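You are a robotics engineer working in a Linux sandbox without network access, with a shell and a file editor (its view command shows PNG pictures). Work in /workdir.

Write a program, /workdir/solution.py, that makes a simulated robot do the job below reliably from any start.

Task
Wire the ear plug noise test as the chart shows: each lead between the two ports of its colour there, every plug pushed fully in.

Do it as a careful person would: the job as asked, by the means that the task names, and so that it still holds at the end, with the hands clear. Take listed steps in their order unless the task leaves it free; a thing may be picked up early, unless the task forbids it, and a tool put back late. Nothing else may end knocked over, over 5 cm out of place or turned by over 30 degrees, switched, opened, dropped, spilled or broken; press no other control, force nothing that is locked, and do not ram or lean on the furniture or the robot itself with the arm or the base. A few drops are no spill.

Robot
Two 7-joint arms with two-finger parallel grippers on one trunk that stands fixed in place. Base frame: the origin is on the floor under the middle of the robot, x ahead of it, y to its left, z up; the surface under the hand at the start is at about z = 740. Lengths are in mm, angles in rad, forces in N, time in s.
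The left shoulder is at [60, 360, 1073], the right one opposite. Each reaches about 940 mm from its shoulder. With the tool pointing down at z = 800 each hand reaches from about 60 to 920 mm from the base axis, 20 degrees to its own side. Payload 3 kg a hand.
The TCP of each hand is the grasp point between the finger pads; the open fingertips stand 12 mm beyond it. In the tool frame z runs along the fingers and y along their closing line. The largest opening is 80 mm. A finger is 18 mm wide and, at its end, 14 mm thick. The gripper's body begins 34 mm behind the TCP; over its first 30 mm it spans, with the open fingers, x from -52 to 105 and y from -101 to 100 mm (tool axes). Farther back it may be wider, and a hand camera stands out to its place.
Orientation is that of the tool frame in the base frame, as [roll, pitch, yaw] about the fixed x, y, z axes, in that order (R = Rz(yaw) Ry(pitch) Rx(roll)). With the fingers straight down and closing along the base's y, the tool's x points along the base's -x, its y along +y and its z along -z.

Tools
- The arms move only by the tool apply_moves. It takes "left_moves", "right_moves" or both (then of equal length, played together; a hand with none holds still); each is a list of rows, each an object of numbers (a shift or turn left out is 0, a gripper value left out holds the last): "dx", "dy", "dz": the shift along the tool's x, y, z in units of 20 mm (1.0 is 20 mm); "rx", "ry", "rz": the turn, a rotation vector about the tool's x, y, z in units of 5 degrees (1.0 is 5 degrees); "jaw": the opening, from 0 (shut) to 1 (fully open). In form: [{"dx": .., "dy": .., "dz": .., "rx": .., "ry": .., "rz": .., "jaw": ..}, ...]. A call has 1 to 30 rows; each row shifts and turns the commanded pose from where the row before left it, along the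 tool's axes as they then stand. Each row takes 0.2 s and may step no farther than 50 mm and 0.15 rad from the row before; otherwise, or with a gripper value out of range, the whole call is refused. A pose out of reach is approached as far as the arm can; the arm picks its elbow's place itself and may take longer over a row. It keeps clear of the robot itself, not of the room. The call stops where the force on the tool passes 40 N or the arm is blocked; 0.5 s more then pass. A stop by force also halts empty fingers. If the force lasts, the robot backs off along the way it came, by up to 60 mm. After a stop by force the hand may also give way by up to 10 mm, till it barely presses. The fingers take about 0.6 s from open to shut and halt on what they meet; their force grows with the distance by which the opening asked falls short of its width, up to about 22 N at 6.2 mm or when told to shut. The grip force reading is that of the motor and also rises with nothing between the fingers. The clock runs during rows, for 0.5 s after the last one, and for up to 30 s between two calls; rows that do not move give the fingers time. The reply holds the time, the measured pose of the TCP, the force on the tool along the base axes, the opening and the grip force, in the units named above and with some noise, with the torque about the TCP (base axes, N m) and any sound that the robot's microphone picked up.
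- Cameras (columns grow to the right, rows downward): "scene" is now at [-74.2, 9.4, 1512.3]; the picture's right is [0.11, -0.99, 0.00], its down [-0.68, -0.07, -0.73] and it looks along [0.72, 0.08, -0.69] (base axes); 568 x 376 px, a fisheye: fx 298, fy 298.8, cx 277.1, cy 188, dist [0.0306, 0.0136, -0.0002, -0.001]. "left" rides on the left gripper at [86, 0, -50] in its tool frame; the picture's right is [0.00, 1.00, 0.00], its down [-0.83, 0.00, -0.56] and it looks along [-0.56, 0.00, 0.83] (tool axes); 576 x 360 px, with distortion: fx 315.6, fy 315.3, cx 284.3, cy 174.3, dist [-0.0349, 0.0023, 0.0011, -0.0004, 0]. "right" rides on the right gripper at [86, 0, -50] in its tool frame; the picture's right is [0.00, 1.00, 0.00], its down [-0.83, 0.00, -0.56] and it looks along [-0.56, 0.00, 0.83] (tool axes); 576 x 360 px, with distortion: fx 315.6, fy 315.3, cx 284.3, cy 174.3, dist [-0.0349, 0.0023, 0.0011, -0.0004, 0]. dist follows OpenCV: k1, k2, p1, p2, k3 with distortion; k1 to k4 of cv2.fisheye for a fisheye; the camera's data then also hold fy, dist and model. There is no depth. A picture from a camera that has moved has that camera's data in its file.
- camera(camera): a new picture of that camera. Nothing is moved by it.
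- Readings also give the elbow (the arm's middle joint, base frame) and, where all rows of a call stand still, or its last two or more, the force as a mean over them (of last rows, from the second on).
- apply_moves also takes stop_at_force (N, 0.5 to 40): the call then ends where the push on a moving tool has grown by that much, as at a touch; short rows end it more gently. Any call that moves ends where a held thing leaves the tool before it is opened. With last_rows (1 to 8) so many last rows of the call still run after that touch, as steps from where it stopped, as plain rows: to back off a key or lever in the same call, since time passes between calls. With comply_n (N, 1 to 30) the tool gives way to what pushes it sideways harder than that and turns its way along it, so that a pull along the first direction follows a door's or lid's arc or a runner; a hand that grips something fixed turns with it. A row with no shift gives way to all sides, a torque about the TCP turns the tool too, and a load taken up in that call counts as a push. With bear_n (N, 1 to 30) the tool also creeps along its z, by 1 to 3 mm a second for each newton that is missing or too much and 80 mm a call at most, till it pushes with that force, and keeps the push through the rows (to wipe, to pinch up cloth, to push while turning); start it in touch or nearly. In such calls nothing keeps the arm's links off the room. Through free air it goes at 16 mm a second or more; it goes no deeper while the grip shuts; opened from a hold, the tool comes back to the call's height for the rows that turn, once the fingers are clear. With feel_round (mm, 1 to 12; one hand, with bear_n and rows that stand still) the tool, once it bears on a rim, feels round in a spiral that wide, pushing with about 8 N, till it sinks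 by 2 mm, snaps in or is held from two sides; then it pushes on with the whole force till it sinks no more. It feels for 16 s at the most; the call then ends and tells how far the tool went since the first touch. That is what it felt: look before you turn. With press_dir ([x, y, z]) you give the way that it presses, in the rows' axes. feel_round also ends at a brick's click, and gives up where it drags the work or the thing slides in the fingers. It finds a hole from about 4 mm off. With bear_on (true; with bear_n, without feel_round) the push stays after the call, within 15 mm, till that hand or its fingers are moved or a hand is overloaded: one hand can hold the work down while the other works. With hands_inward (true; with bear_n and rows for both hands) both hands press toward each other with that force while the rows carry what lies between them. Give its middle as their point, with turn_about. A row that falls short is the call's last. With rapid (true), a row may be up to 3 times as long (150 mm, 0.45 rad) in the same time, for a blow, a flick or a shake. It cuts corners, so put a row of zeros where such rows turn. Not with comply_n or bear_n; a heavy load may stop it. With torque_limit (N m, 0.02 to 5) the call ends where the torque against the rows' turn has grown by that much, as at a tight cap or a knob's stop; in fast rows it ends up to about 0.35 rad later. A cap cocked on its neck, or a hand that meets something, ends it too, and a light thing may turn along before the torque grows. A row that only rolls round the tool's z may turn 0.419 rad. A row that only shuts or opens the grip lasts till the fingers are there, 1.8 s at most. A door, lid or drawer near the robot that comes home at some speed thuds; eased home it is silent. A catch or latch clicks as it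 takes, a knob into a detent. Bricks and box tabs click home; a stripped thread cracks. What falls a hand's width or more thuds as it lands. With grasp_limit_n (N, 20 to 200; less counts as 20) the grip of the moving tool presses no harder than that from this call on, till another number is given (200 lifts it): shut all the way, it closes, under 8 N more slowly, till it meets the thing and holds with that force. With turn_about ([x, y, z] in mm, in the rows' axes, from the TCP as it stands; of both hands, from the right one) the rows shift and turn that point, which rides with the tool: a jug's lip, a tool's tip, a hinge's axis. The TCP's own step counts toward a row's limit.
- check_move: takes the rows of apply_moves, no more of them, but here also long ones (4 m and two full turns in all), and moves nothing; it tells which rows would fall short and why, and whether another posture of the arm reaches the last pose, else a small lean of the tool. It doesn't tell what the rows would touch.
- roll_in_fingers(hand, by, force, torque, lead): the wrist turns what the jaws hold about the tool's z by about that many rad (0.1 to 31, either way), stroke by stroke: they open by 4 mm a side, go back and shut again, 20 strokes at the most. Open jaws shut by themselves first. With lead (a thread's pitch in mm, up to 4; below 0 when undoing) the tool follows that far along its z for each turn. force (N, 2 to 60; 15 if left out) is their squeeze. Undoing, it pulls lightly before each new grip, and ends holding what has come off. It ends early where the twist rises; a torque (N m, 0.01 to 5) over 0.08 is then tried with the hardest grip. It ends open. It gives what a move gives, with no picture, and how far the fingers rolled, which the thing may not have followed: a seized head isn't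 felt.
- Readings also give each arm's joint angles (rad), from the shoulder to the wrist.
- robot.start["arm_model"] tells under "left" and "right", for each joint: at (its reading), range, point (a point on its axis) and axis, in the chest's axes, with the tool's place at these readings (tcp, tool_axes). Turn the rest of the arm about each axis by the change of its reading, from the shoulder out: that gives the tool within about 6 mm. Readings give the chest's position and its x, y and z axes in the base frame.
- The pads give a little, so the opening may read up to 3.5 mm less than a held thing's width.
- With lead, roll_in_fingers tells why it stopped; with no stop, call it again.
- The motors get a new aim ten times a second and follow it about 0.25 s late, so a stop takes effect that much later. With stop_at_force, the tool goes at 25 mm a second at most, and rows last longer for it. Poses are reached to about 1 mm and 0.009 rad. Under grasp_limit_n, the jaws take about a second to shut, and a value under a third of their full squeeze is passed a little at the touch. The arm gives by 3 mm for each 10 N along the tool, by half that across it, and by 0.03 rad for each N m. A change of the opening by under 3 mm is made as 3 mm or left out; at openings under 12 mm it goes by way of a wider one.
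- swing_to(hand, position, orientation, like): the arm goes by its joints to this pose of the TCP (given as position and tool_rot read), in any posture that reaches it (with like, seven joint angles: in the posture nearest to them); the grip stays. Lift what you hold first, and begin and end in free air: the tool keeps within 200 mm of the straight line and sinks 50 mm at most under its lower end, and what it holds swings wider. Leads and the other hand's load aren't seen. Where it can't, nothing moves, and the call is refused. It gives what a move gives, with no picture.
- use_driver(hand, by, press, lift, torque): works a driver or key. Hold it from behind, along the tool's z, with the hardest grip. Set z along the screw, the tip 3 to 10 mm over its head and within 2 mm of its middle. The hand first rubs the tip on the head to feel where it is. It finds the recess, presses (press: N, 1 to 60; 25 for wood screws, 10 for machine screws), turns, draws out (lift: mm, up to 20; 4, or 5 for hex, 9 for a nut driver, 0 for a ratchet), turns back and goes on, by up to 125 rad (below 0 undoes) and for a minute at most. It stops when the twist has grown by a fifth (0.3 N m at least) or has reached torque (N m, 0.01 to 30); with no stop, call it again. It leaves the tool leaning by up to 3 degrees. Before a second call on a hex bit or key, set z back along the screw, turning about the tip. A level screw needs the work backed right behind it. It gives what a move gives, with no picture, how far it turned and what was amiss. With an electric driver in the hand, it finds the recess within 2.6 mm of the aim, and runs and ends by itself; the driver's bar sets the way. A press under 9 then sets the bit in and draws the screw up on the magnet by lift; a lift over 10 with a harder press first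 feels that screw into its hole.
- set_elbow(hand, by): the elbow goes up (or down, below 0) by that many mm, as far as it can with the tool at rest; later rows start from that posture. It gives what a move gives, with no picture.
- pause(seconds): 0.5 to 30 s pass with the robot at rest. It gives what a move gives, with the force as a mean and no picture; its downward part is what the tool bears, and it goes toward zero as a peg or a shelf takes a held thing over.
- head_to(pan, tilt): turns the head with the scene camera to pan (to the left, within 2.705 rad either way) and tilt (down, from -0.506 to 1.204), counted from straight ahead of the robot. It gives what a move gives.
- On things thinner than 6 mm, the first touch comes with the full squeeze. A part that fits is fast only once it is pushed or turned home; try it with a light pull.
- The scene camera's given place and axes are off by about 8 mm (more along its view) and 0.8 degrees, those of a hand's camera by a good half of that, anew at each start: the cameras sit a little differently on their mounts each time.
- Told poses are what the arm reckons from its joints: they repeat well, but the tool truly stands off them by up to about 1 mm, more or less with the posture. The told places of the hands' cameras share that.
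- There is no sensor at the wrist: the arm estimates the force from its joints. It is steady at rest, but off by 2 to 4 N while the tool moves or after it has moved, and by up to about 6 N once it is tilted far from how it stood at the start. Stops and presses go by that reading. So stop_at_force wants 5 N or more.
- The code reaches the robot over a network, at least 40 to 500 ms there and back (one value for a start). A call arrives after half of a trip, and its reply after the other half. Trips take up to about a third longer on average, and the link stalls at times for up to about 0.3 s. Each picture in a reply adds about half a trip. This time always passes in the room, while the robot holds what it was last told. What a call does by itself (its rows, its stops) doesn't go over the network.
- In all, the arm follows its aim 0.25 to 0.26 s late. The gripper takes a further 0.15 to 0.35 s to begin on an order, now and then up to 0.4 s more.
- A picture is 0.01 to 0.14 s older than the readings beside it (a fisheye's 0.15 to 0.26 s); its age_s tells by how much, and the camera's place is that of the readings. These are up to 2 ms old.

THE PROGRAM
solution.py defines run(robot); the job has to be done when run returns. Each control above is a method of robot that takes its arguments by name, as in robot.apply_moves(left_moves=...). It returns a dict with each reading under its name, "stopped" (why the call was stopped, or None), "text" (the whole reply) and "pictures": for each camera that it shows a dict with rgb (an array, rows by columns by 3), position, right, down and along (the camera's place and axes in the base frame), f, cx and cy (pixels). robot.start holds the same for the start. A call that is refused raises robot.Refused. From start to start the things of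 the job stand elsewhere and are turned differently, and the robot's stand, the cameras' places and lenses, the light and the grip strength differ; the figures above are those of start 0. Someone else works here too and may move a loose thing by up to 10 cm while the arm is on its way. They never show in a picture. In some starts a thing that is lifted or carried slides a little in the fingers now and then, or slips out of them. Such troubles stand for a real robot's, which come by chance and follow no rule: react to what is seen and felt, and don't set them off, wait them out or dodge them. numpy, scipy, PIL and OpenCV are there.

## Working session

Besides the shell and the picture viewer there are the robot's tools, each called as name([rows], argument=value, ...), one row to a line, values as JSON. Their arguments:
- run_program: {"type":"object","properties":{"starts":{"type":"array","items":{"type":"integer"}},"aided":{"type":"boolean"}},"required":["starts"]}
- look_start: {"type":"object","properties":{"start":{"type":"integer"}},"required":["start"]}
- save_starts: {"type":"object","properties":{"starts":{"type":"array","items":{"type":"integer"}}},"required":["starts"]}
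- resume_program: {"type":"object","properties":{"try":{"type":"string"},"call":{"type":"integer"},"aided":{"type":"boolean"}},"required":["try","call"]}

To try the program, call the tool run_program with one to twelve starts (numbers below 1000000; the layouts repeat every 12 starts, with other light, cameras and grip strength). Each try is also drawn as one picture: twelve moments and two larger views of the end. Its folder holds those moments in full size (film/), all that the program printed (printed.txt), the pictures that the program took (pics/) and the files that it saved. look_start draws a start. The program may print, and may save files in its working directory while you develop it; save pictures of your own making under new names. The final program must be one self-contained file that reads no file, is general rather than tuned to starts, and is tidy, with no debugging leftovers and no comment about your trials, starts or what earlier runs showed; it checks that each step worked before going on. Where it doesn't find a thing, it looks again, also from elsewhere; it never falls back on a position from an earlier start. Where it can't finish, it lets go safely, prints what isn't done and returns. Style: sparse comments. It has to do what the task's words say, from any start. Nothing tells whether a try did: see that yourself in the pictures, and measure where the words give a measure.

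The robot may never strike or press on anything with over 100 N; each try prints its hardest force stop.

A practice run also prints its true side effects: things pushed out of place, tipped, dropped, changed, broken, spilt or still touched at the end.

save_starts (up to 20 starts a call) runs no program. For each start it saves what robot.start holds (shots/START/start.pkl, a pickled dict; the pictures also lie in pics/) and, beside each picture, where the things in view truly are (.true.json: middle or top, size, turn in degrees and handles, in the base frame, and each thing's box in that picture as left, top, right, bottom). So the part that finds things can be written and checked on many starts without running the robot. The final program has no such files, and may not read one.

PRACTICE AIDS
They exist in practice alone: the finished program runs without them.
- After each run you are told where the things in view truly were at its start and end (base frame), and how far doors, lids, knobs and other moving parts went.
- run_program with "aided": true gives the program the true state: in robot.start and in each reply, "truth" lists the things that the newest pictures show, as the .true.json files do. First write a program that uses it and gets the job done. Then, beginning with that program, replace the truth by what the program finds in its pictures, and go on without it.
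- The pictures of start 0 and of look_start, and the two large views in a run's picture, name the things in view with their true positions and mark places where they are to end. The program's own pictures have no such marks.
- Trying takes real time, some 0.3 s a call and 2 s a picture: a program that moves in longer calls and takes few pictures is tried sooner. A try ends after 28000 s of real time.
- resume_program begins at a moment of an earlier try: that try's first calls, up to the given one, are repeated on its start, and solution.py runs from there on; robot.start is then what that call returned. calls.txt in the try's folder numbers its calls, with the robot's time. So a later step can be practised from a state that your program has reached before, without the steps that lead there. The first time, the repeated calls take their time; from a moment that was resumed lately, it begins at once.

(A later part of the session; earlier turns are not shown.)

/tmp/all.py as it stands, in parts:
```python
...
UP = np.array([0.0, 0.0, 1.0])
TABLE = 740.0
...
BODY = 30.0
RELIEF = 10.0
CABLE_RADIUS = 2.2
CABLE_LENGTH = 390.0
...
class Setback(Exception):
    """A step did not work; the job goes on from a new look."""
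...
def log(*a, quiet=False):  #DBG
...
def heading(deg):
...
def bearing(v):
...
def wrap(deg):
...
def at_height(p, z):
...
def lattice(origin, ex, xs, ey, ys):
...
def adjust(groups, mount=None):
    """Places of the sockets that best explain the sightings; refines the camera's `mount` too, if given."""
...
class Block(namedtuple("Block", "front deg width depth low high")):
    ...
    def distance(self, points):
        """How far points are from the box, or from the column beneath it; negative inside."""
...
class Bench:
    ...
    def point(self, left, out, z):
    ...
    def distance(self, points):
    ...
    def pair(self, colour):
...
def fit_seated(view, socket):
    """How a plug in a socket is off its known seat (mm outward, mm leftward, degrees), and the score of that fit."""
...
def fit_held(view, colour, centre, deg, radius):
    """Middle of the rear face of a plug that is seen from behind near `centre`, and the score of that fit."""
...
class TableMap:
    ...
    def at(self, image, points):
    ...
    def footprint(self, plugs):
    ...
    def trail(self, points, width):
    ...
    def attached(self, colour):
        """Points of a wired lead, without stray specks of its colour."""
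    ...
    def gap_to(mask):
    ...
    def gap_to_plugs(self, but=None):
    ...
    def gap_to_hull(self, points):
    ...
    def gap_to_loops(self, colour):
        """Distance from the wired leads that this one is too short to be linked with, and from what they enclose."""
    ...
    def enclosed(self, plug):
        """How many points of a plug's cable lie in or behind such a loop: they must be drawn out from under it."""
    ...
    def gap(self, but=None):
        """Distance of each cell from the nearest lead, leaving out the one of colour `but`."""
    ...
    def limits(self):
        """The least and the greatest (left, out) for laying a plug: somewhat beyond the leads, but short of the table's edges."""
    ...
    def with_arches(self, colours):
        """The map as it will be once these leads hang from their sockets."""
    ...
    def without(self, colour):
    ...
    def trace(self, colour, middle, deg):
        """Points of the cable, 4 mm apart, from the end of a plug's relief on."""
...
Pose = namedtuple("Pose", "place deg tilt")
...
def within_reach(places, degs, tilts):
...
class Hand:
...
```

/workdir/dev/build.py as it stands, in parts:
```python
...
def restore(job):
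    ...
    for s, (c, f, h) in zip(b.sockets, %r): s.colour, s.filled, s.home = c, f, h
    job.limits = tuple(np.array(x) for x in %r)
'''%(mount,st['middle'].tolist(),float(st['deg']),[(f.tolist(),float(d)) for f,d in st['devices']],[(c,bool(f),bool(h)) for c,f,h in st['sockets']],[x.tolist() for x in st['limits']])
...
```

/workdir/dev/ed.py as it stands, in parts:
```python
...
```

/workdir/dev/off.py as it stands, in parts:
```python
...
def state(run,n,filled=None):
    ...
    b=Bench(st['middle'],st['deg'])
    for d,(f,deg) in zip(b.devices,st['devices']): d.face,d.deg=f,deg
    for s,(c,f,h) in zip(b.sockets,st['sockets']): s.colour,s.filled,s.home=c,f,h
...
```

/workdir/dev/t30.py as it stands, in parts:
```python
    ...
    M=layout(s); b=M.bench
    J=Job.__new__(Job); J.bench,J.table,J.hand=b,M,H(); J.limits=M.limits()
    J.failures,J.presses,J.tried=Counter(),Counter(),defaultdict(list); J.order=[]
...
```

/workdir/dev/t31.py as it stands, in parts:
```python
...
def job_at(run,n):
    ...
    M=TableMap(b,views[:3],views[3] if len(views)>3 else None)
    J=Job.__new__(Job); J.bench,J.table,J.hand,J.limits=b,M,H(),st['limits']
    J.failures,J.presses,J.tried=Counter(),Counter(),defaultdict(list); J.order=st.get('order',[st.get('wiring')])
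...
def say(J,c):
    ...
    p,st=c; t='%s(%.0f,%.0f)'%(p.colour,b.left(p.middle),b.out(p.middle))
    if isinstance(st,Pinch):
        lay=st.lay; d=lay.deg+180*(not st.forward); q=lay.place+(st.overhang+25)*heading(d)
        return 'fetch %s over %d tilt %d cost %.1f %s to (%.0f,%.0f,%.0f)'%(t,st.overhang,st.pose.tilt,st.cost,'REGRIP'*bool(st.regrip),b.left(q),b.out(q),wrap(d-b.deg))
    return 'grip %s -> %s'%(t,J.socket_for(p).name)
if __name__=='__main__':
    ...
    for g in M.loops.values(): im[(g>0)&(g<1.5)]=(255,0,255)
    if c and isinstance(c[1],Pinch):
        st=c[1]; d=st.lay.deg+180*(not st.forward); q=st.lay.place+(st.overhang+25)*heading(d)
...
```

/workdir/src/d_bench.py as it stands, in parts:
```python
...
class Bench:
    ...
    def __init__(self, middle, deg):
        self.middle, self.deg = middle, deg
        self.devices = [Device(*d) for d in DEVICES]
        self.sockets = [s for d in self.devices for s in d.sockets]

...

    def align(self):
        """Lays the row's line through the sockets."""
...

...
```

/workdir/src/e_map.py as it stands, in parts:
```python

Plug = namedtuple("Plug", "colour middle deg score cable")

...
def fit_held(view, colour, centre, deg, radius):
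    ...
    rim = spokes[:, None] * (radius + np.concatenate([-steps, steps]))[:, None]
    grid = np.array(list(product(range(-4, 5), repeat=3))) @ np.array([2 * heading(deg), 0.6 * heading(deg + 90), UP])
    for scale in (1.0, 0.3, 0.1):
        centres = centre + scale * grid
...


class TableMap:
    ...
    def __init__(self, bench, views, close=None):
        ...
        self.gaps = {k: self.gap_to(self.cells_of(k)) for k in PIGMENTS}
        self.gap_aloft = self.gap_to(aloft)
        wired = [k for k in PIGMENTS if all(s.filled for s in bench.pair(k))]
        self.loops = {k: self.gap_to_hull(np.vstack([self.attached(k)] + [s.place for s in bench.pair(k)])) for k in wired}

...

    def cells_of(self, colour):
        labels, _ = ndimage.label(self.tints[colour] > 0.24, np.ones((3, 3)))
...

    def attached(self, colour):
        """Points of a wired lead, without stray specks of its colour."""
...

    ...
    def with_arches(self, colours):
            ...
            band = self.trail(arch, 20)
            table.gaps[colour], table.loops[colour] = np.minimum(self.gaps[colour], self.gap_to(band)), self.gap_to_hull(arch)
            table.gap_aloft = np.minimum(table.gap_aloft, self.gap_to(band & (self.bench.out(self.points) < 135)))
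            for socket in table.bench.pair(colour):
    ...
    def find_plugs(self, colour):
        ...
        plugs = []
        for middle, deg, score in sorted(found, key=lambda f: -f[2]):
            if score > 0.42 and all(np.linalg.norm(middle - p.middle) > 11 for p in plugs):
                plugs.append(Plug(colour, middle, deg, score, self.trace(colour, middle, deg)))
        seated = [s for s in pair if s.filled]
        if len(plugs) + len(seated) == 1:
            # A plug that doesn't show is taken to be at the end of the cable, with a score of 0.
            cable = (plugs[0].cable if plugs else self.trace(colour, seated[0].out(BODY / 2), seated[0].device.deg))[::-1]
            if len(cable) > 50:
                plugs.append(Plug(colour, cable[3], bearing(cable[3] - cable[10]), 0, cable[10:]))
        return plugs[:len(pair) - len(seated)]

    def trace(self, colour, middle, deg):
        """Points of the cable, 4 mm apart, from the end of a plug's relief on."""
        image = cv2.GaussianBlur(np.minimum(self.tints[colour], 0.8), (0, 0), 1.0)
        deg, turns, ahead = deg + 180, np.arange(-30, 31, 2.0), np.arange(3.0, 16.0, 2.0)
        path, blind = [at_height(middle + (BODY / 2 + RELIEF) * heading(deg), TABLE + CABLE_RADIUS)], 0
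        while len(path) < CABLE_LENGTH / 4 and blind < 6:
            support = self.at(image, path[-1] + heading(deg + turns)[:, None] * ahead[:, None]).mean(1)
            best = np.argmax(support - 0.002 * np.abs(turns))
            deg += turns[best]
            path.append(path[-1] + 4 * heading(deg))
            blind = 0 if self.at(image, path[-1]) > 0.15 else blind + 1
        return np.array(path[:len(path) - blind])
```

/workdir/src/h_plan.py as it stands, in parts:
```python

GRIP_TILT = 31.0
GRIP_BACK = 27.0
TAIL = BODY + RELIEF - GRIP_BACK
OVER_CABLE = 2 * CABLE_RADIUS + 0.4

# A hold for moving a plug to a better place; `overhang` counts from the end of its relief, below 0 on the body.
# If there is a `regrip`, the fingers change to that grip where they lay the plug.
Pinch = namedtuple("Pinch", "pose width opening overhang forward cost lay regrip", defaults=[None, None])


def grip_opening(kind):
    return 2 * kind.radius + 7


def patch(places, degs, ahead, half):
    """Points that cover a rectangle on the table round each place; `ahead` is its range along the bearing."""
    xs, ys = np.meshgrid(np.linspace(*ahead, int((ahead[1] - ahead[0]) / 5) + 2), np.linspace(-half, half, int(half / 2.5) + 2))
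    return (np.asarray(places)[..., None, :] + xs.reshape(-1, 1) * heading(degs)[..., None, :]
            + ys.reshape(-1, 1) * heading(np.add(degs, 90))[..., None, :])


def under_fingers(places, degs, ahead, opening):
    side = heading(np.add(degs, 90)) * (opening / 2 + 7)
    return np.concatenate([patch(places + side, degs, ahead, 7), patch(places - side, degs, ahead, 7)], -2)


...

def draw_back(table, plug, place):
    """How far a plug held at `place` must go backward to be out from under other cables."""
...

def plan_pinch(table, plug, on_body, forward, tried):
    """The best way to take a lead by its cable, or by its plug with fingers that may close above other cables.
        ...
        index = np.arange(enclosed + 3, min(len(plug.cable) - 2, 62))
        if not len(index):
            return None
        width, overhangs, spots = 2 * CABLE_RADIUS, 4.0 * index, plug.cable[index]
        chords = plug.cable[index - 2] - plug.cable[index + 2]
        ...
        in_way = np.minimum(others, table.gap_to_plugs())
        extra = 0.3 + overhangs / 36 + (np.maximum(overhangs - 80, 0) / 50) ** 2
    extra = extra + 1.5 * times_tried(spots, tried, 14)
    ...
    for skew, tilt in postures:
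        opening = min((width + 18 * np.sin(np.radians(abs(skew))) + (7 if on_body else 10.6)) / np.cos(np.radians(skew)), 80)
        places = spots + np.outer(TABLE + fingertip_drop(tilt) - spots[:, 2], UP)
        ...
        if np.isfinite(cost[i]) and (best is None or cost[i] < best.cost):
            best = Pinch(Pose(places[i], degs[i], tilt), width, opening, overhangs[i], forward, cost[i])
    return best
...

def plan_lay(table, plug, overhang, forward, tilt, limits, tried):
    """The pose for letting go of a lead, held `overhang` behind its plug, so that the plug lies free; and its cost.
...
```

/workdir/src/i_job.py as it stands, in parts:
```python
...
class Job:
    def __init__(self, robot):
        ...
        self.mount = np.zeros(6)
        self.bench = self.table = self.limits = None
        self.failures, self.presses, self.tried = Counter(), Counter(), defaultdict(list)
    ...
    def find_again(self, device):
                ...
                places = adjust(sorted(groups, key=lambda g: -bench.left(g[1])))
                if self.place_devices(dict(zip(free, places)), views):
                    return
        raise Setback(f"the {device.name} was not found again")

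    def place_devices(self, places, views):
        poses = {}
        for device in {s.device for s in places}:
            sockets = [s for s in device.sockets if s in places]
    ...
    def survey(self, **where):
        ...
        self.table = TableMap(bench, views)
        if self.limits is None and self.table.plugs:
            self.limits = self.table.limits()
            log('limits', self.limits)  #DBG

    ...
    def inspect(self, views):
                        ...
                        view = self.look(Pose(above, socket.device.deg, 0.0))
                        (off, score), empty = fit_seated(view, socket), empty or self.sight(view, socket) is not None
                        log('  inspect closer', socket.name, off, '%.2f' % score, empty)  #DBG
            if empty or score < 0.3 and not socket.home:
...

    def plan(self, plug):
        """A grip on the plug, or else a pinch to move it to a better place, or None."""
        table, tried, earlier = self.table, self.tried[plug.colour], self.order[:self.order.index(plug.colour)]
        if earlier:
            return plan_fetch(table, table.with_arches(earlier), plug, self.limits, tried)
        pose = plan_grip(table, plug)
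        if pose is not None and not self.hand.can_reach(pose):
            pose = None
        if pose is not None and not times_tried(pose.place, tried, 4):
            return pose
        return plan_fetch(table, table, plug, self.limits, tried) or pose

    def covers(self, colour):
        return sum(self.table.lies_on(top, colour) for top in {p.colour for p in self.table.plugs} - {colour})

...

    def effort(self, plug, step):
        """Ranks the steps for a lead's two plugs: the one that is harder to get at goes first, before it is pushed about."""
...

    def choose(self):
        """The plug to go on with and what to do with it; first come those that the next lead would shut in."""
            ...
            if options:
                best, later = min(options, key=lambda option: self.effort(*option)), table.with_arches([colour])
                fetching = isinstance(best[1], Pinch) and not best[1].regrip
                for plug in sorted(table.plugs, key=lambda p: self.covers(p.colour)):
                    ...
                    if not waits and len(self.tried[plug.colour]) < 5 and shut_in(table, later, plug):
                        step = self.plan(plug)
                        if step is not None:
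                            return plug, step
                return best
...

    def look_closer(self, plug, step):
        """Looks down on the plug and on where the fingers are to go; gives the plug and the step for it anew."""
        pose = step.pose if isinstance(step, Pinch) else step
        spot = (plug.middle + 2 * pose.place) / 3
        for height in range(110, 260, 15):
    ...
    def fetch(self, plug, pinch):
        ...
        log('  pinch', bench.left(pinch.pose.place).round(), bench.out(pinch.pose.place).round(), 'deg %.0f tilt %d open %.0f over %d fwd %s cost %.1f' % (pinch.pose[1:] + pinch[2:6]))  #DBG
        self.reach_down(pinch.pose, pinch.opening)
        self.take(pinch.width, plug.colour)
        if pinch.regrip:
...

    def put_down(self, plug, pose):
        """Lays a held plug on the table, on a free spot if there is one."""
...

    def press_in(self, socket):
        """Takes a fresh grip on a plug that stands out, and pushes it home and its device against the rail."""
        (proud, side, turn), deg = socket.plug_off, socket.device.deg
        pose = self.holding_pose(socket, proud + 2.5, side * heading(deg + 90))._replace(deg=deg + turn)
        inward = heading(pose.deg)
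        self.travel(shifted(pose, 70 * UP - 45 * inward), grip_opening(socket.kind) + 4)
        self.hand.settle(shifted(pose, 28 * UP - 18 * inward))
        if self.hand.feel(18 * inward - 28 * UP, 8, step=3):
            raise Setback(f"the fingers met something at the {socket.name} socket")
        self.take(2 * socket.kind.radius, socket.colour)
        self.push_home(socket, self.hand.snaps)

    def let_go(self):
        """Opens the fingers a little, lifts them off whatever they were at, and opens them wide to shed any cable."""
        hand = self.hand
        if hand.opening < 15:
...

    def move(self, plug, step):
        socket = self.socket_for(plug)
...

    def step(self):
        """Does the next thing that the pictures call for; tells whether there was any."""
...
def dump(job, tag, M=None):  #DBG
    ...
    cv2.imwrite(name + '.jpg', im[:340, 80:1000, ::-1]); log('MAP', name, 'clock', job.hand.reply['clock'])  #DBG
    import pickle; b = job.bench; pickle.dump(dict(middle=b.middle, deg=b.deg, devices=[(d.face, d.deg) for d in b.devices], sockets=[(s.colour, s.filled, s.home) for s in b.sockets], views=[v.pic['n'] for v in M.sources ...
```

```bash
cd /workdir && cat > /tmp/e1.py <<'EOF'
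exec(open('dev/ed.py').read())
# ---- bench limits
sub(D,'''        self.middle, self.deg = middle, deg
        self.devices''','''        self.middle, self.deg, self.limits = middle, deg, None
        self.devices''')
sub(D,'''    def align(self):''','''    def margin(self, points):
        """How far points are inside the limits toward the table's near end and its front edge."""
        low, high = self.limits or ((-np.inf, 0), (0, np.inf))
        return np.minimum(self.left(points) - low[0], high[1] - self.out(points))

    def align(self):''')
# ---- map
sub(E,'''Plug = namedtuple("Plug", "colour middle deg score cable")''','''# A plug that doesn't show has a score of 0, and about `unseen` mm of its cable don't show either.
Plug = namedtuple("Plug", "colour middle deg score cable unseen", defaults=[0])''')
sub(E,"[2 * heading(deg), 0.6 * heading(deg + 90), UP]","[3 * heading(deg), 0.8 * heading(deg + 90), UP]")
sub(E,"for scale in (1.0, 0.3, 0.1):","for scale in (1.0, 0.3, 0.08):")
between(E,"        for middle, deg, score in sorted(found","    def trace(",'''        for middle, deg, score in sorted(found, key=lambda f: -f[2]):
            if score > 0.42 and self.bench.margin(middle) > -22 and all(np.linalg.norm(middle - p.middle) > 11 for p in plugs):
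                plugs.append(Plug(colour, middle, deg, score, self.trace(colour, middle, deg)))
        seated = [s for s in pair if s.filled]
        if len(plugs) + len(seated) == 1:
            plugs += self.hidden_plug(colour, [plugs[0].middle] * 2 if plugs else [seated[0].out(50), seated[0].out(90)])
        return plugs[:len(pair) - len(seated)]

    def hidden_plug(self, colour, start):
        """Follows a lead from its known end as far as it shows; gives a list of the plug supposed to be there."""
        shown = self.coloured(colour)
        way, disc = self.gap_to(shown) < 9, cv2.getStructuringElement(cv2.MORPH_ELLIPSE, (9, 9))
        front = reached = self.trail(np.array(start), 50) & way
        length = 0
        while front.any():
            last, front = front, (cv2.dilate(reached.astype(np.uint8), disc) > 0) & way & ~reached
            reached, length = reached | front, length + 4
        if length < 60:
            return []
        cable = self.points[shown & reached]
        end = cable[np.linalg.norm(cable - self.points[last][0], axis=1).argmin()]
        deg = bearing(end - cable[np.linalg.norm(cable - end, axis=1) < 25].mean(0))
        cable = self.trace(colour, end + (BODY / 2 + RELIEF) * heading(deg), deg)
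        return [Plug(colour, end, deg, 0, cable[8:], max(CABLE_LENGTH - 30 - length, 0))] if len(cable) > 14 else []

''')
between(E,"    def cells_of(","    def attached(",'''    def coloured(self, colour):
        labels, _ = ndimage.label(self.tints[colour] > 0.24, np.ones((3, 3)))
        return (np.bincount(labels.ravel()) > 25)[labels] & (labels > 0)

    def cells_of(self, colour):
        plugs = [p for p in self.plugs if p.colour == colour]
        return np.any([self.coloured(colour), self.footprint(plugs)] + [self.trail(p.cable, 2) for p in plugs], 0)

''')
sub(E,"        self.gap_aloft = self.gap_to(aloft)\n","        self.gap_aloft, self.gap_busy = self.gap_to(aloft), self.gap_to(np.zeros_like(aloft))\n")
sub(E,'''            table.gaps[colour], table.loops[colour] = np.minimum(self.gaps[colour], self.gap_to(band)), self.gap_to_hull(arch)
''','''            table.gaps[colour] = np.minimum(self.gaps.get(colour, np.inf), self.gap_to(band))
            table.gap_busy, table.loops[colour] = np.minimum(table.gap_busy, table.gaps[colour]), self.gap_to_hull(arch)
''')
# ---- plan
between(H,"GRIP_TILT = 31.0","def patch(",'''GRIP_TILT = 31.0
GRIP_BACK = 27.0
TAIL = BODY + RELIEF - GRIP_BACK
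OVER_CABLE = 2 * CABLE_RADIUS + 0.4

# Cost, distance behind the plug's nose, skew and tilt of the grips from which a plug can go into a socket.
GRIPS = sorted((abs(skew) / 25 + (GRIP_TILT - tilt) / 7 + (GRIP_BACK - behind) / 10, behind, skew, tilt)
               for behind, skew, tilt in product((GRIP_BACK, 21, 16), (0, 15, -15, 29, -29), (GRIP_TILT, 24))
               if behind == 21 or skew == 0)

# A way to take a lead; `overhang` counts from the end of the plug's relief, below 0 on its body.
# With `lay`, the plug is moved to a better place, where the fingers may change to the hold `regrip`.
Hold = namedtuple("Hold", "pose width opening overhang forward cost lay regrip", defaults=[None, None])


def opening_for(width, play, skew=0):
    return min((width + 18 * np.sin(np.radians(abs(skew))) + play) / np.cos(np.radians(skew)), 80)


def stand_off(tilt):
    """How near to a tall face the TCP may come, for the box on the gripper's side."""
    return 52 * np.cos(np.radians(tilt)) - 41 * np.sin(np.radians(tilt)) + 3


''')
between(H,"def draw_back(","def plan_pinch(",'''def draw_back(table, plug):
    """The shift that takes a plug backward out from under other cables."""
    ahead = np.arange(-12, BODY / 2 + table.bench.pair(plug.colour)[0].kind.pin + 4, 2.0)
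    crossed = table.at(table.gap(plug.colour), plug.middle + np.outer(ahead, heading(plug.deg))) < 1.5
    return -heading(plug.deg) * (ahead[-1] - ahead[crossed].min() + 4 if crossed.any() else 0)


def plan_grip(table, plug):
    """The best hold from which a plug can go straight into its socket, or None if something is in the way.

    In a skewed grip the closing fingers turn the plug into line."""
    bench, kind = table.bench, table.bench.pair(plug.colour)[0].kind
    others, anything, other_plugs = table.gap(plug.colour), table.gap(), table.gap_to_plugs(plug)
    flanks = [patch(plug.middle + s * (kind.radius + 3) * heading(plug.deg + 90), plug.deg, (-12, 12), 0) for s in (-1, 1)]
    if not plug.score or table.enclosed(plug) or max(table.at(others, flank).min() for flank in flanks) < 1.5:
        return None
    back = draw_back(table, plug)
    for cost, behind, skew, tilt in GRIPS:
        deg, opening = plug.deg + skew, opening_for(2 * kind.radius, 7, skew)
        place = at_height(plug.middle - (behind - BODY / 2) * heading(plug.deg), TABLE + fingertip_drop(tilt))
        if (stand_off(tilt) - behind < kind.pin - 5 and within_reach(place, deg, tilt)
                and clearance(bench, [place, place + back], deg, tilt, opening).min() > 4
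                and (not skew or bench.distance(place + (behind + kind.pin) * heading(deg)) > 4)
                and table.at(others, patch(place, deg, (-6, 8), opening / 2 + 14)).min() > 0.5
                and table.at(anything, under_fingers(place, deg, (-6, 8), opening + 3)).min() > 0
                and table.at(table.gap_aloft, patch(place, deg, (-8, 14), opening / 2 + 14)).min() > 1
                and table.at(other_plugs, patch(place, deg, (-12, 16), opening / 2 + 16)).min() > 0.5
                and (tilt < GRIP_TILT or table.at(other_plugs, patch(place, deg, (-122, -90), 15)).min() > 2)):
            return Hold(Pose(place, deg, tilt), 2 * kind.radius, opening, behind - BODY - RELIEF, True, cost)
    return None


''')
sub(H,'''        if not len(index):
            return None
        width, overhangs, spots = 2 * CABLE_RADIUS, 4.0 * index, plug.cable[index]''','''        index = index[table.bench.margin(plug.cable[index]) > -8]
        if not len(index):
            return None
        width, overhangs, spots = 2 * CABLE_RADIUS, plug.unseen + 4.0 * index, plug.cable[index]''')
sub(H,"extra = 0.3 + overhangs / 36 + (np.maximum(overhangs - 80, 0) / 50) ** 2","extra = 0.3 + index / 9 + (np.maximum(index - 20, 0) / 12.5) ** 2")
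sub(H,"opening = min((width + 18 * np.sin(np.radians(abs(skew))) + (7 if on_body else 10.6)) / np.cos(np.radians(skew)), 80)","opening = opening_for(width, 7 if on_body else 10.6, skew)")
sub(H,"best = Pinch(Pose","best = Hold(Pose")
between(H,"def plan_lay(",None,'''def plan_lay(table, plug, hold, goal, tried):
    """The pose for letting go of a lead so that its plug lies free, if possible on the way to `goal`; and its cost.

    A springy cable bows outward between its ends, so each spot has one bearing at which the plug stays."""
    bench, kind, tilt = table.bench, table.bench.pair(plug.colour)[0].kind, hold.pose.tilt if hold.overhang < 0 else 8
    (low, high), (root, length), loose = bench.limits, far_end(table, plug), anchor(bench, plug.colour) is None
    spots = lattice(bench.point(0, 0, TABLE + fingertip_drop(GRIP_TILT)), heading(bench.deg + 90), np.arange(low[0], high[0], 6),
                    -heading(bench.deg), np.arange(56, high[1], 4)).reshape(-1, 3)
    span = np.linalg.norm((spots - root)[:, :2], axis=1)
    along = np.degrees(np.arctan2(spots[:, 1] - root[1], spots[:, 0] - root[0]))
    side, bow = np.sign(wrap(bench.deg - along)), 2 * np.sqrt(np.clip(1 - span / length, 0, 1))
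    degs, bend = along + side * np.degrees(bow), side * np.degrees(bow) * max(hold.overhang - 20, 0) / length
    bulge = bench.out((spots + root) / 2 + (0.28 * length * bow)[:, None] * heading(along - 90 * side))
    ends, tips = spots - (TAIL + hold.overhang) * heading(degs - bend), spots + (GRIP_BACK + kind.pin) * heading(degs)
    turns = degs - 2 * bend + (0 if hold.forward else 180)
    margin = np.minimum(bench.margin(ends), bench.margin(tips))
    keep = within_reach(spots, degs, GRIP_TILT) & within_reach(ends, turns, 0) & (bench.distance(tips) > 16)
    keep &= (margin > 0) & (span > 120) & (span < length + (100 if loose else -25))
    if not keep.any():
        return None, np.inf
    others, plugs = table.gap(plug.colour), table.gap_to_plugs(plug)

    def crowding(image, ahead, half, wanted):
        return np.clip(1 - table.at(image, patch(spots[keep], degs[keep], ahead, half)).min(1) / wanted, 0, 1)

    way, eased = np.linalg.norm(spots - plug.middle, axis=1), min(330 if loose else 250, np.linalg.norm(plug.middle - root))
    cost = (way / 300 + (way / 350) ** 2 + np.linalg.norm(spots - goal, axis=1) / 400 + 2.5 * np.clip(1 - margin / 40, 0, 1) ** 1.5
            + np.clip(bulge - high[1] - 25, 0, None) / 40 + np.clip(span - length, 0, None) / 50
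            + np.clip(eased - span, 0, None) / 45 + 2 * times_tried(spots, tried, 25))
    cost[~keep] = np.inf
    cost[keep] += (4 * crowding(others, (-6, 9), kind.radius + 18, 12) + 2 * crowding(others, (9, GRIP_BACK), 5, 8)
                   + 0.3 * crowding(others, (GRIP_BACK, GRIP_BACK + kind.pin), 0, 8)
                   + 3 * crowding(plugs, (-TAIL - min(hold.overhang, 60) - 50, GRIP_BACK + kind.pin), 0, 30)
                   + 2.5 * crowding(plugs, (-122, -90), 0, 42)
                   + 4 * crowding(table.gap_aloft, (-60, GRIP_BACK + kind.pin), 0, 20)
                   + 2 * crowding(table.gap_busy, (-120, GRIP_BACK), 0, 30)
                   + 5 * crowding(table.gap_to_loops(plug.colour), (-150, GRIP_BACK), 0, 45))
    best = np.argsort(cost)[:2000]
    room = np.minimum(*(clearance(bench, spots[best], degs[best] + off, GRIP_TILT, 22) for off in (-10, 10)))
    cost = cost[best] + 3 * np.clip(1 - room / 15, 0, 2)
    cost[clearance(bench, ends[best], turns[best], tilt, 25) < 10] = np.inf
    i = best[cost.argmin()]
    return Pose(at_height(ends[i], TABLE + fingertip_drop(tilt) + 6), turns[i], tilt), cost.min()


def pinches(table, plug, tried):
    options = (plan_pinch(table, plug, on_body, forward, tried) for on_body, forward in product((True, False), repeat=2))
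    return [pinch for pinch in options if pinch is not None]


def plan_regrip(table, plug, pinch):
    """The grip for its socket that a plug allows once it is laid from a pinch on its body, or None."""
    middle = pinch.lay.place + (pinch.overhang + RELIEF + BODY / 2) * heading(pinch.lay.deg)
    laid = plug._replace(middle=middle, deg=pinch.lay.deg, cable=middle[None])
    grip = plan_grip(table.without(plug.colour), laid) if pinch.overhang < 0 and pinch.forward else None
    return grip if grip is not None and grip.pose.deg == laid.deg else None


def plan_fetch(table, later, plug, goal, tried):
    """The best pinch of a plug's lead, with the place to lay it so that it is free in the map `later`; or None."""
    options = []
    for pinch in pinches(table, plug, tried):
        if all(pinch.cost < o.cost - 0.5 for o in options):
            lay, cost = plan_lay(later, plug, pinch, goal, tried)
            if np.isfinite(cost):
                pinch = pinch._replace(lay=lay, cost=pinch.cost + cost)
                regrip = plan_regrip(table, plug, pinch) if later is table else None
                options.append(pinch._replace(regrip=regrip, cost=pinch.cost - 1.5 * bool(regrip)))
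    return min(options, key=lambda o: o.cost, default=None)


def shut_in(table, later, plug):
    """Whether a plug is hard to get at in the map `later`, and much easier now."""
    out = table.bench.out(plug.middle)
    if out < 175 and later.at(later.gap_to_loops(plug.colour), plug.middle) < 30:
        return True
    if out > 150 or plan_grip(later, plug) is not None:
        return False
    now, then = (min((pinch.cost for pinch in pinches(t, plug, [])), default=np.inf) for t in (table, later))
    log('  shut in?', plug.colour, table.bench.left(plug.middle).round(), '%.1f %.1f' % (now, then))  #DBG
    return then > max(now + 2, 6)
''')
# ---- job
sub(J,"self.bench = self.table = self.limits = None","self.bench = self.table = None")
sub(J,'''        if self.limits is None and self.table.plugs:
            self.limits = self.table.limits()
            log('limits', self.limits)  #DBG''','''        if bench.limits is None and self.table.plugs:
            bench.limits = self.table.limits()
            log('limits', bench.limits)  #DBG''')
sub(J,"limits=job.limits","limits=b.limits")
sub(J,'''                        (off, score), empty = fit_seated(view, socket), empty or self.sight(view, socket) is not None
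''','''                        off, score = fit_seated(view, socket)
                        empty = score < 0.42 and (empty or self.sight(view, socket) is not None)
''')
sub(J,'''                if self.place_devices(dict(zip(free, places)), views):
                    return
''','''                if self.place_devices(dict(zip(free, places)), views):
                    return
        # Cables may hide some of the sockets; those that show are taken for the nearest known ones.
        near = {s: g for s, g in product(free, groups) if np.linalg.norm(g[1] - s.place) < 25}
        if near and self.place_devices(dict(zip(near, adjust(list(near.values())))), views):
            return
''')
between(J,"    def plan(self, plug):","    def covers(",'''    def plan(self, plug):
        """A grip on the plug, or else a pinch to move it to a better place, or None."""
        table, tried, earlier = self.table, self.tried[plug.colour], self.order[:self.order.index(plug.colour)]
        goal = self.socket_for(plug).out(120)
        if earlier:
            return plan_fetch(table, table.with_arches(earlier), plug, goal, tried)
        grip = plan_grip(table, plug)
        if grip is not None and not self.hand.can_reach(grip.pose):
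            grip = None
        if grip is not None and not times_tried(grip.pose.place, tried, 4):
            return grip
        return plan_fetch(table, table, plug, goal, tried) or grip

''')
between(J,"    def effort(","    def choose(",'''    def effort(self, plug, hold):
        """Ranks the holds on a lead's two plugs: the one that is harder to get at goes first, before it is pushed about."""
        bench, socket, mate = self.bench, self.socket_for(plug), self.table.mate(plug)
        cost = self.failures[socket] + 12 * (socket is bench.sockets[0]) - 15 * (not plug.score and bench.margin(plug.middle) < 0)
        if hold.lay:
            cost += hold.cost / 4 + bench.out(plug.middle) / 50 - 4
        if mate and (hold.regrip or not hold.lay):
            cost += strain(socket, mate) + 6 * (bench.out(mate.middle) < 70)
        return cost

''')
sub(J,'''table.with_arches([colour])
                fetching = isinstance(best[1], Pinch) and not best[1].regrip''','''table.without(colour).with_arches([colour])
                fetching = best[1].lay and not best[1].regrip''')
sub(J,'''                        step = self.plan(plug)
                        if step is not None:
                            return plug, step''','''                        hold = self.plan(plug)
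                        if hold is not None:
                            return plug, hold''')
sub(J,'''    def look_closer(self, plug, step):
        """Looks down on the plug and on where the fingers are to go; gives the plug and the step for it anew."""
        pose = step.pose if isinstance(step, Pinch) else step
        spot = (plug.middle + 2 * pose.place) / 3''','''    def look_closer(self, plug, hold):
        """Looks down on the plug and on where the fingers are to go; gives the plug and the hold on it anew."""
        pose = hold.pose
        spot = (plug.middle + 2 * pose.place) / 3''')
sub(J,'''        self.reach_down(pinch.pose, pinch.opening)
        self.take(pinch.width, plug.colour)''','''        self.take(pinch.width, plug.colour)''')
between(J,"    def put_down(","    def press_in(",'''    def put_down(self, plug, grip):
        """Lays a held plug on the table, on a free spot if there is one."""
        lay, cost = plan_lay(self.table, plug, grip, self.hand.place, [])
        pose = lay if cost < 6 else grip.pose
        back = shifted(self.hand.pose, -30 * heading(self.hand.pose.deg) * (self.bench.out(self.hand.place) < 100))
        with suppress(Setback):
            self.carry([back] + self.lane(shifted(back, 30 * UP), shifted(pose, 70 * UP), plug.colour), plug.colour)
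        self.lower()

    @staticmethod
    def seat_pose(socket, behind=GRIP_BACK, tilt=GRIP_TILT):
        """The hand's pose at which a plug that it holds so far behind the nose is home."""
        return Pose(socket.out(behind) + (fingertip_drop(tilt) - socket.kind.radius) * UP, socket.device.deg, tilt)

    def aim_at(self, socket, seat):
        """Looks at the socket past the held plug; gives the seat pose that makes up for how the plug is held."""
        hand, radius = self.hand, socket.kind.radius
        inward, left, off = heading(seat.deg), heading(seat.deg + 90), None
        for side in (0, 16, -16):
            hand.go(shifted(seat, 30 * UP - 80 * inward + side * left), step=15)
            view, usual = self.picture(), hand.place - seat.place + socket.out(BODY)
            rear, score = fit_held(view, socket.colour, usual, seat.deg, radius)
            slip = np.array([inward, left, UP]) @ (rear - usual) - 0.4 * UP
            log('  held', slip, '%.2f' % score)  #DBG
            if score < 0.35 or abs(slip[0]) > 13 or not -3.5 < slip[2] < 6.5:
                raise Setback(f"the {socket.colour} plug has slipped in the fingers")
            off = self.sight(view, socket)
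            if off is not None:
                break
        slip[0] -= np.clip(slip[0], -2.5, 2.5)
        place = seat.place - slip @ np.array([inward, left, UP]) + (0 if off is None else off)
        # A rear end that sits high was lifted by its cable while the nose lay on the table.
        return Pose(place, seat.deg, seat.tilt + np.degrees(max(slip[2], 0) / BODY))

    def find_hole(self, socket, seat):
        """Feels for the hole with the pin, a little higher or lower each time, and ends in line with it."""
        hand, snaps, inward, left = self.hand, self.hand.snaps, heading(seat.deg), heading(seat.deg + 90)
        hand.tow([shifted(seat, -(socket.kind.pin + 14) * inward)])
        for side, lift in ((0, 0), (0, 2), (0, -2), (0, 4), (0, -4), (2, 0), (-2, 0), (0, -6), (0, 6)):
            aside = side * left + lift * UP
            mouth = shifted(seat, aside - socket.kind.pin * inward)
            hand.settle(shifted(mouth, -5 * inward))
            touched = hand.feel(min(13, socket.kind.pin + 6.5 - self.short(socket, seat)) * inward, 6, step=1)
            depth = (hand.place - mouth.place) @ inward
            log('  poke', side, lift, 'depth %.1f side %.1f up %.1f' % (depth, (hand.place - mouth.place) @ left, (hand.place - mouth.place)[2]))  #DBG
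            if touched and depth < 6 and hand.snaps == snaps:
                hand.feel(7 * inward, 9, step=1)
                touched = (hand.place - mouth.place) @ inward < depth + 1.8
                log('  again depth %.1f' % ((hand.place - mouth.place) @ inward), touched, 'F', np.array([inward, left, UP]) @ hand.read('contact_force'))  #DBG
            if not touched or depth >= 6 or hand.snaps > snaps:
                if aside.any() and hand.snaps == snaps:
                    hand.feel(2 * inward - aside, 12, step=1)
                return
            hand.go(shifted(mouth, -5 * inward))
        self.lost = socket.device
        raise Setback(f"the {socket.colour} plug missed the {socket.name} socket")

    @staticmethod
    def short(socket, seat):
        """How far short of a seat pose the hand has to stop, to keep off a tall face."""
        return (socket.device.height > 100) * max(stand_off(seat.tilt) - (socket.place - seat.place) @ heading(seat.deg), 0)

    def push_home(self, socket, seat, snaps):
        """Pushes a plug that has entered its socket until one more snap is heard or it stands firm, then lets go of it.

        If the grip doesn't allow that, the plug is left standing out, to be pressed in with another."""
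        hand, inward, short = self.hand, heading(seat.deg), self.short(socket, seat)
        seat = hand.place + ((seat.place - hand.place) @ inward) * inward
        for extra in (4, 7, 11, 16, 24, 32, 40) if short < 2 else (-short,):
            stray = hand.place - seat - ((hand.place - seat) @ inward) * inward
            if hand.snaps > snaps or hand.feel(((seat - hand.pose.place) @ inward + extra) * inward - stray, 32, step=2.5):
                break
            log('  push', np.array([inward, heading(socket.device.deg + 90), UP]) @ (hand.place - seat), hand.reply.get('heard'), 'F', np.array([inward, heading(socket.device.deg + 90), UP]) @ hand.read('contact_force'))  #DBG
        # A plug that is pressed a second time may have been home already, and then makes no sound.
        socket.home, socket.filled = hand.snaps > snaps or socket.filled, True
        slid = (hand.place - seat) @ inward - 4
        log('  pushed', socket.name, 'snap' * (hand.snaps > snaps), 'slid %.1f short %.1f' % (slid, short))  #DBG
        socket.device.face = socket.device.face + max(slid, 0) * inward
        if slid > 2 and not all(s.filled for s in socket.device.sockets):
            self.lost = socket.device
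        hand.stay()
        if short < 2:
            hand.feel(-1.0 * inward, 26)
        hand.grip(2 * socket.kind.radius + 11)
        hand.go(shifted(hand.pose, 28 * UP - 18 * inward), shifted(hand.pose, 70 * UP - 45 * inward), step=15)
        self.picture()  #DBG

    def plug_in(self, plug, socket, grip, back):
        """Takes the plug between the fingers to its socket, first drawing it `back`."""
        hand, seat = self.hand, self.seat_pose(socket, grip.overhang + BODY + RELIEF, grip.pose.tilt)
        log('  grip', plug.colour, self.bench.left(grip.pose.place).round(), self.bench.out(grip.pose.place).round(), '%.0f' % grip.pose.deg, 'skew %.0f tilt %d behind %d' % (wrap(grip.pose.deg - plug.deg), grip.pose.tilt, grip.overhang + 40), '->', socket.name, 'back %.0f' % np.linalg.norm(back))  #DBG
        self.take(grip.width, plug.colour)
        snaps = hand.snaps
        try:
            free = shifted(hand.pose, 6 * UP + back)
            way = self.lane(shifted(free, 74 * UP), shifted(seat, 45 * UP - 80 * heading(seat.deg)), plug.colour)
            self.carry([free] + way, plug.colour)
            seat = self.aim_at(socket, seat)
            if self.short(socket, seat) > socket.kind.pin - 4:
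                raise Setback(f"the {plug.colour} plug sits too far back in the fingers")
            self.find_hole(socket, seat)
        except Setback as e:  #DBG
            log('  trouble with plug in hand:', e); self.picture()  #DBG
            if hand.opening > 1:  #DBG
                self.put_down(plug, grip)  #DBG
            raise  #DBG
        except Setback:
            if hand.opening > 1:
                self.put_down(plug, grip)
            raise
        self.push_home(socket, seat, snaps)

''')
between(J,"    def press_in(","    def let_go(",'''    def press_in(self, socket):
        """Takes a fresh grip on a plug that stands out, and pushes it home and its device against the rail."""
        (proud, side, turn), seat, width = socket.plug_off, self.seat_pose(socket), 2 * socket.kind.radius
        seat = Pose(seat.place + side * heading(seat.deg + 90), seat.deg + turn, seat.tilt)
        inward = heading(seat.deg)
        pose = shifted(seat, -(proud + 2.5) * inward)
        log('  press in', socket.name, socket.plug_off)  #DBG
        self.travel(shifted(pose, 70 * UP - 45 * inward), width + 11)
        self.hand.settle(shifted(pose, 28 * UP - 18 * inward))
        if self.hand.feel(18 * inward - 28 * UP, 8, step=3):
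            raise Setback(f"the fingers met something at the {socket.name} socket")
        self.take(width, socket.colour)
        self.push_home(socket, seat, self.hand.snaps)

''')
between(J,"    def move(","    def step(",'''    def move(self, plug, hold):
        socket = self.socket_for(plug)
        self.tried[plug.colour].append(hold.pose.place)
        self.reach_down(hold.pose, hold.opening)
        if not hold.lay:
            self.plug_in(plug, socket, hold, draw_back(self.table, plug))
            return
        self.failures[socket] += 1
        self.fetch(plug, hold)
        if hold.regrip:
            self.regrip(hold.regrip.pose)
            self.plug_in(plug, socket, hold.regrip, 0)
        else:
            self.let_go()

''')
EOF
python3 /tmp/e1.py && sed -i 's/J.bench,J.table,J.hand=b,M,H(); J.limits=M.limits()/J.bench,J.table,J.hand=b,M,H(); b.limits=M.limits()/; s/if isinstance(st,Pinch):/if st.lay:/' dev/t30.py && sed -i "s/J.bench,J.table,J.hand,J.limits=b,M,H(),st\['limits'\]/J.bench,J.table,J.hand=b,M,H()/; s/if isinstance(st,Pinch):/if st.lay:/; s/if c and isinstance(c\[1\],Pinch):/if c and c[1].lay:/; s/return 'grip %s -> %s'%(t,J.socket_for(p).name)/return 'grip %s skew %.0f tilt %d behind %d -> %s'%(t,wrap(st.pose.deg-p.deg),st.pose.tilt,st.overhang+40,J.socket_for(p).name)/" dev/t31.py && sed -i "s/    for d,(f,deg) in zip(b.devices,st\['devices'\]): d.face,d.deg=f,deg/    b.limits=st['limits']\n&/" dev/off.py && sed -i 's/job.limits = tuple/b.limits = tuple/' dev/build.py && rm -f log.txt && timeout 550 python3 dev/t30.py 0 1 2 3 4 5 6 7 8 9 10 11 2>&1 | grep -v order ; grep "shut in" log.txt | awk '{printf "%s %s %s>%s; ", $3,$4,$5,$6}'
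```

```text
    r(339,46,92) r(-120,40,-89) y(316,160,88)G y(-143,187,-94)G g(242,150,89) g(-217,157,-91)G b(178,51,90) b(-280,74,-92)
    wiring red fetch red (339,46) over 32.0 cost 3.9  to (227,98,53)
    r(318,61,84) r(-139,71,-83) y(345,170,106)G y(-95,39,-78) g(250,222,119)G g(-194,158,-91)G b(-265,122,-96)G b(183,30,67)
    wiring blue fetch blue (183,30) over 24.0 cost 4.3  to (111,186,60)
    r(-217,81,-89) r(240,110,94)G y(191,155,88)G y(-265,180,-94) g(-364,210,-93)G g(94,171,83) b(-348,96,-91)G b(107,61,88)
    wiring blue fetch blue (107,61) over 28.0 cost 5.0  to (-36,62,27)
    r(275,149,93)G r(-183,124,-88)G y(337,198,92)G y(-122,182,-88) g(185,169,91) g(-274,157,-88) b(-277,51,-89) b(182,64,93)
    wiring blue fetch blue (-277,51) over -35.0 cost 3.8  to (-190,205,-77)
    r(216,107,90)G r(-244,101,-89)G y(-184,222,-96)G y(273,177,86)G g(-301,161,-90)G g(159,158,90)G b(-259,39,-89) b(201,55,94)
    wiring blue fetch blue (-259,39) over 48.0 cost 6.4  to (-87,73,-36)
    r(181,119,94)G r(-278,95,-87) y(287,165,83)G y(-172,169,-87)G g(156,224,96)G g(-302,178,-83)G b(237,66,89) b(-222,62,-89)
    wiring blue fetch blue (237,66) over 36.0 cost 4.5  to (81,75,35)
    r(224,100,89) r(-236,106,-91) y(310,184,92)G y(-146,135,-87) g(-64,65,-97) g(-237,137,-84) b(-251,38,-87) b(208,60,94)
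    wiring blue fetch blue (-251,38) over 68.0 cost 5.4  to (-202,192,-94)
    r(-194,91,-87) r(265,106,91)G y(-249,194,-90)G y(210,191,90)G g(-288,140,-89)G g(171,137,90)G b(169,77,92) b(-291,75,-90)
    wiring blue fetch blue (-291,75) over -23.0 cost 5.0  to (-153,231,-68)
    r(314,79,95) r(-143,38,-87) y(271,204,93)G y(-187,183,-87)G g(291,156,91)G g(-168,146,-89)G b(199,81,89) b(-260,87,-90)G
    wiring red fetch red (-143,38) over 48.0 cost 5.0  to (-23,115,-49)
    r(-290,111,-92)G r(169,98,89)G y(193,209,91)G y(-267,201,-89)G g(288,168,94)G g(-170,138,-87) b(-275,72,-92) b(184,51,89)
    wiring blue fetch blue (-275,72) over 36.0 cost 4.5  to (-113,76,-36)
    r(192,110,87) r(-268,92,-85)G y(-113,191,-101) y(339,112,77)G g(-265,211,-95) g(194,177,87)G b(222,81,97) b(-236,36,-84)
    wiring blue fetch blue (-236,36) over 60.0 cost 4.6  to (-214,142,-96)
    r(-143,107,-94) r(314,74,85) y(333,160,87)G y(-125,185,-94) g(173,143,88) g(-285,167,-92)G b(172,32,76) b(-283,92,-91)
    wiring blue fetch blue (172,32) over 36.0 cost 4.4  to (133,209,92)
green 242.0 1.0>1.0; blue 178.0 12.0>12.3; blue -280.0 1.4>1.4; green -64.0 3.2>3.1; green -237.0 0.8>0.8; red 224.0 1.4>1.3; red -236.0 1.2>1.2; yellow -146.0 1.0>1.0; green 171.0 0.0>0.2; blue 199.0 5.5>2.3; red 169.0 1.3>2.0; green -170.0 1.0>1.0; red 192.0 1.4>1.7; red 314.0 2.0>2.9; green 173.0 1.0>1.6; 
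```

```bash
cd /workdir; ls; ls dev; wc -l src/*.py; cat dev/build.py
```

```text
dev
log.txt
old
pics
runs
shots
solution.py
src
start0
ba0.py
base0.py
base1.py
build.py
cal0.npy
camlib.py
ed.py
kin.py
lay12.py
m1.png
m1a.png
m1b.png
m2.png
mont.py
mount0.npy
mount1.npy
mount10.npy
mount11.npy
mount2.npy
mount3.npy
mount4.npy
mount5.npy
mount6.npy
mount7.npy
mount8.npy
mount9.npy
off.py
pics.py
ports0.npy
ports1.npy
ports10.npy
ports11.npy
ports2.npy
ports3.npy
ports4.npy
ports5.npy
ports6.npy
ports7.npy
ports8.npy
ports9.npy
prof.py
sum.py
t1.py
t10.py
t11.py
t12.py
t13.py
t14.py
t2.py
t20.py
t21.py
t22.py
t23.py
t24.py
t25.py
t26.py
t3.py
t30.py
t31.py
t4.py
t5.py
t6.py
t7.py
t8.py
t9.py
top12.py
  157 src/a_geom.py
   48 src/b_sock.py
  100 src/c_row.py
   93 src/d_bench.py
  275 src/e_map.py
   18 src/f_chart.py
  184 src/g_hand.py
  224 src/h_plan.py
  631 src/i_job.py
 1730 total
import glob,sys,re,pickle
import numpy as np
src=''.join(open(f).read() for f in sorted(glob.glob('/workdir/src/*.py')))
if 'final' in sys.argv: src=''.join(l for l in src.splitlines(True) if '#DBG' not in l)
if 'resume' in sys.argv:
    run,n=sys.argv[2],int(sys.argv[3]); r=glob.glob('/workdir/runs/%s*'%run)[0]
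    st=pickle.load(open(glob.glob(r+'/map%02d*.pkl'%n)[0],'rb'))
    mount=st.get('mount'); mount=eval(re.findall(r'mount (\[.*\])',open(r+'/log.txt').read())[-1]) if mount is None else mount.tolist()
    fs=[f for f in sorted(glob.glob(r+'/pics/*.png'),key=lambda f:int(f.split('/')[-1].split('_')[0])) if not f.split('/')[-1].startswith('000')]
    print('resume',r.split('/')[-1],'at call',fs[st['views'][2]-1].split('/')[-1])
    src=src.replace('        self.prepare()\n','        restore(self)\n')+'''
def restore(job):
    job.mount[:] = %r; b = job.bench = Bench(np.array(%r), %r); job.hand.stay()
    for d, (f, deg) in zip(b.devices, %r): d.face, d.deg = np.array(f), deg
    for s, (c, f, h) in zip(b.sockets, %r): s.colour, s.filled, s.home = c, f, h
    b.limits = tuple(np.array(x) for x in %r)
'''%(mount,st['middle'].tolist(),float(st['deg']),[(f.tolist(),float(d)) for f,d in st['devices']],[(c,bool(f),bool(h)) for c,f,h in st['sockets']],[x.tolist() for x in st['limits']])
compile(src,'solution.py','exec')
open('/workdir/solution.py','w').write(src); print(len(src.splitlines()),'lines')
```

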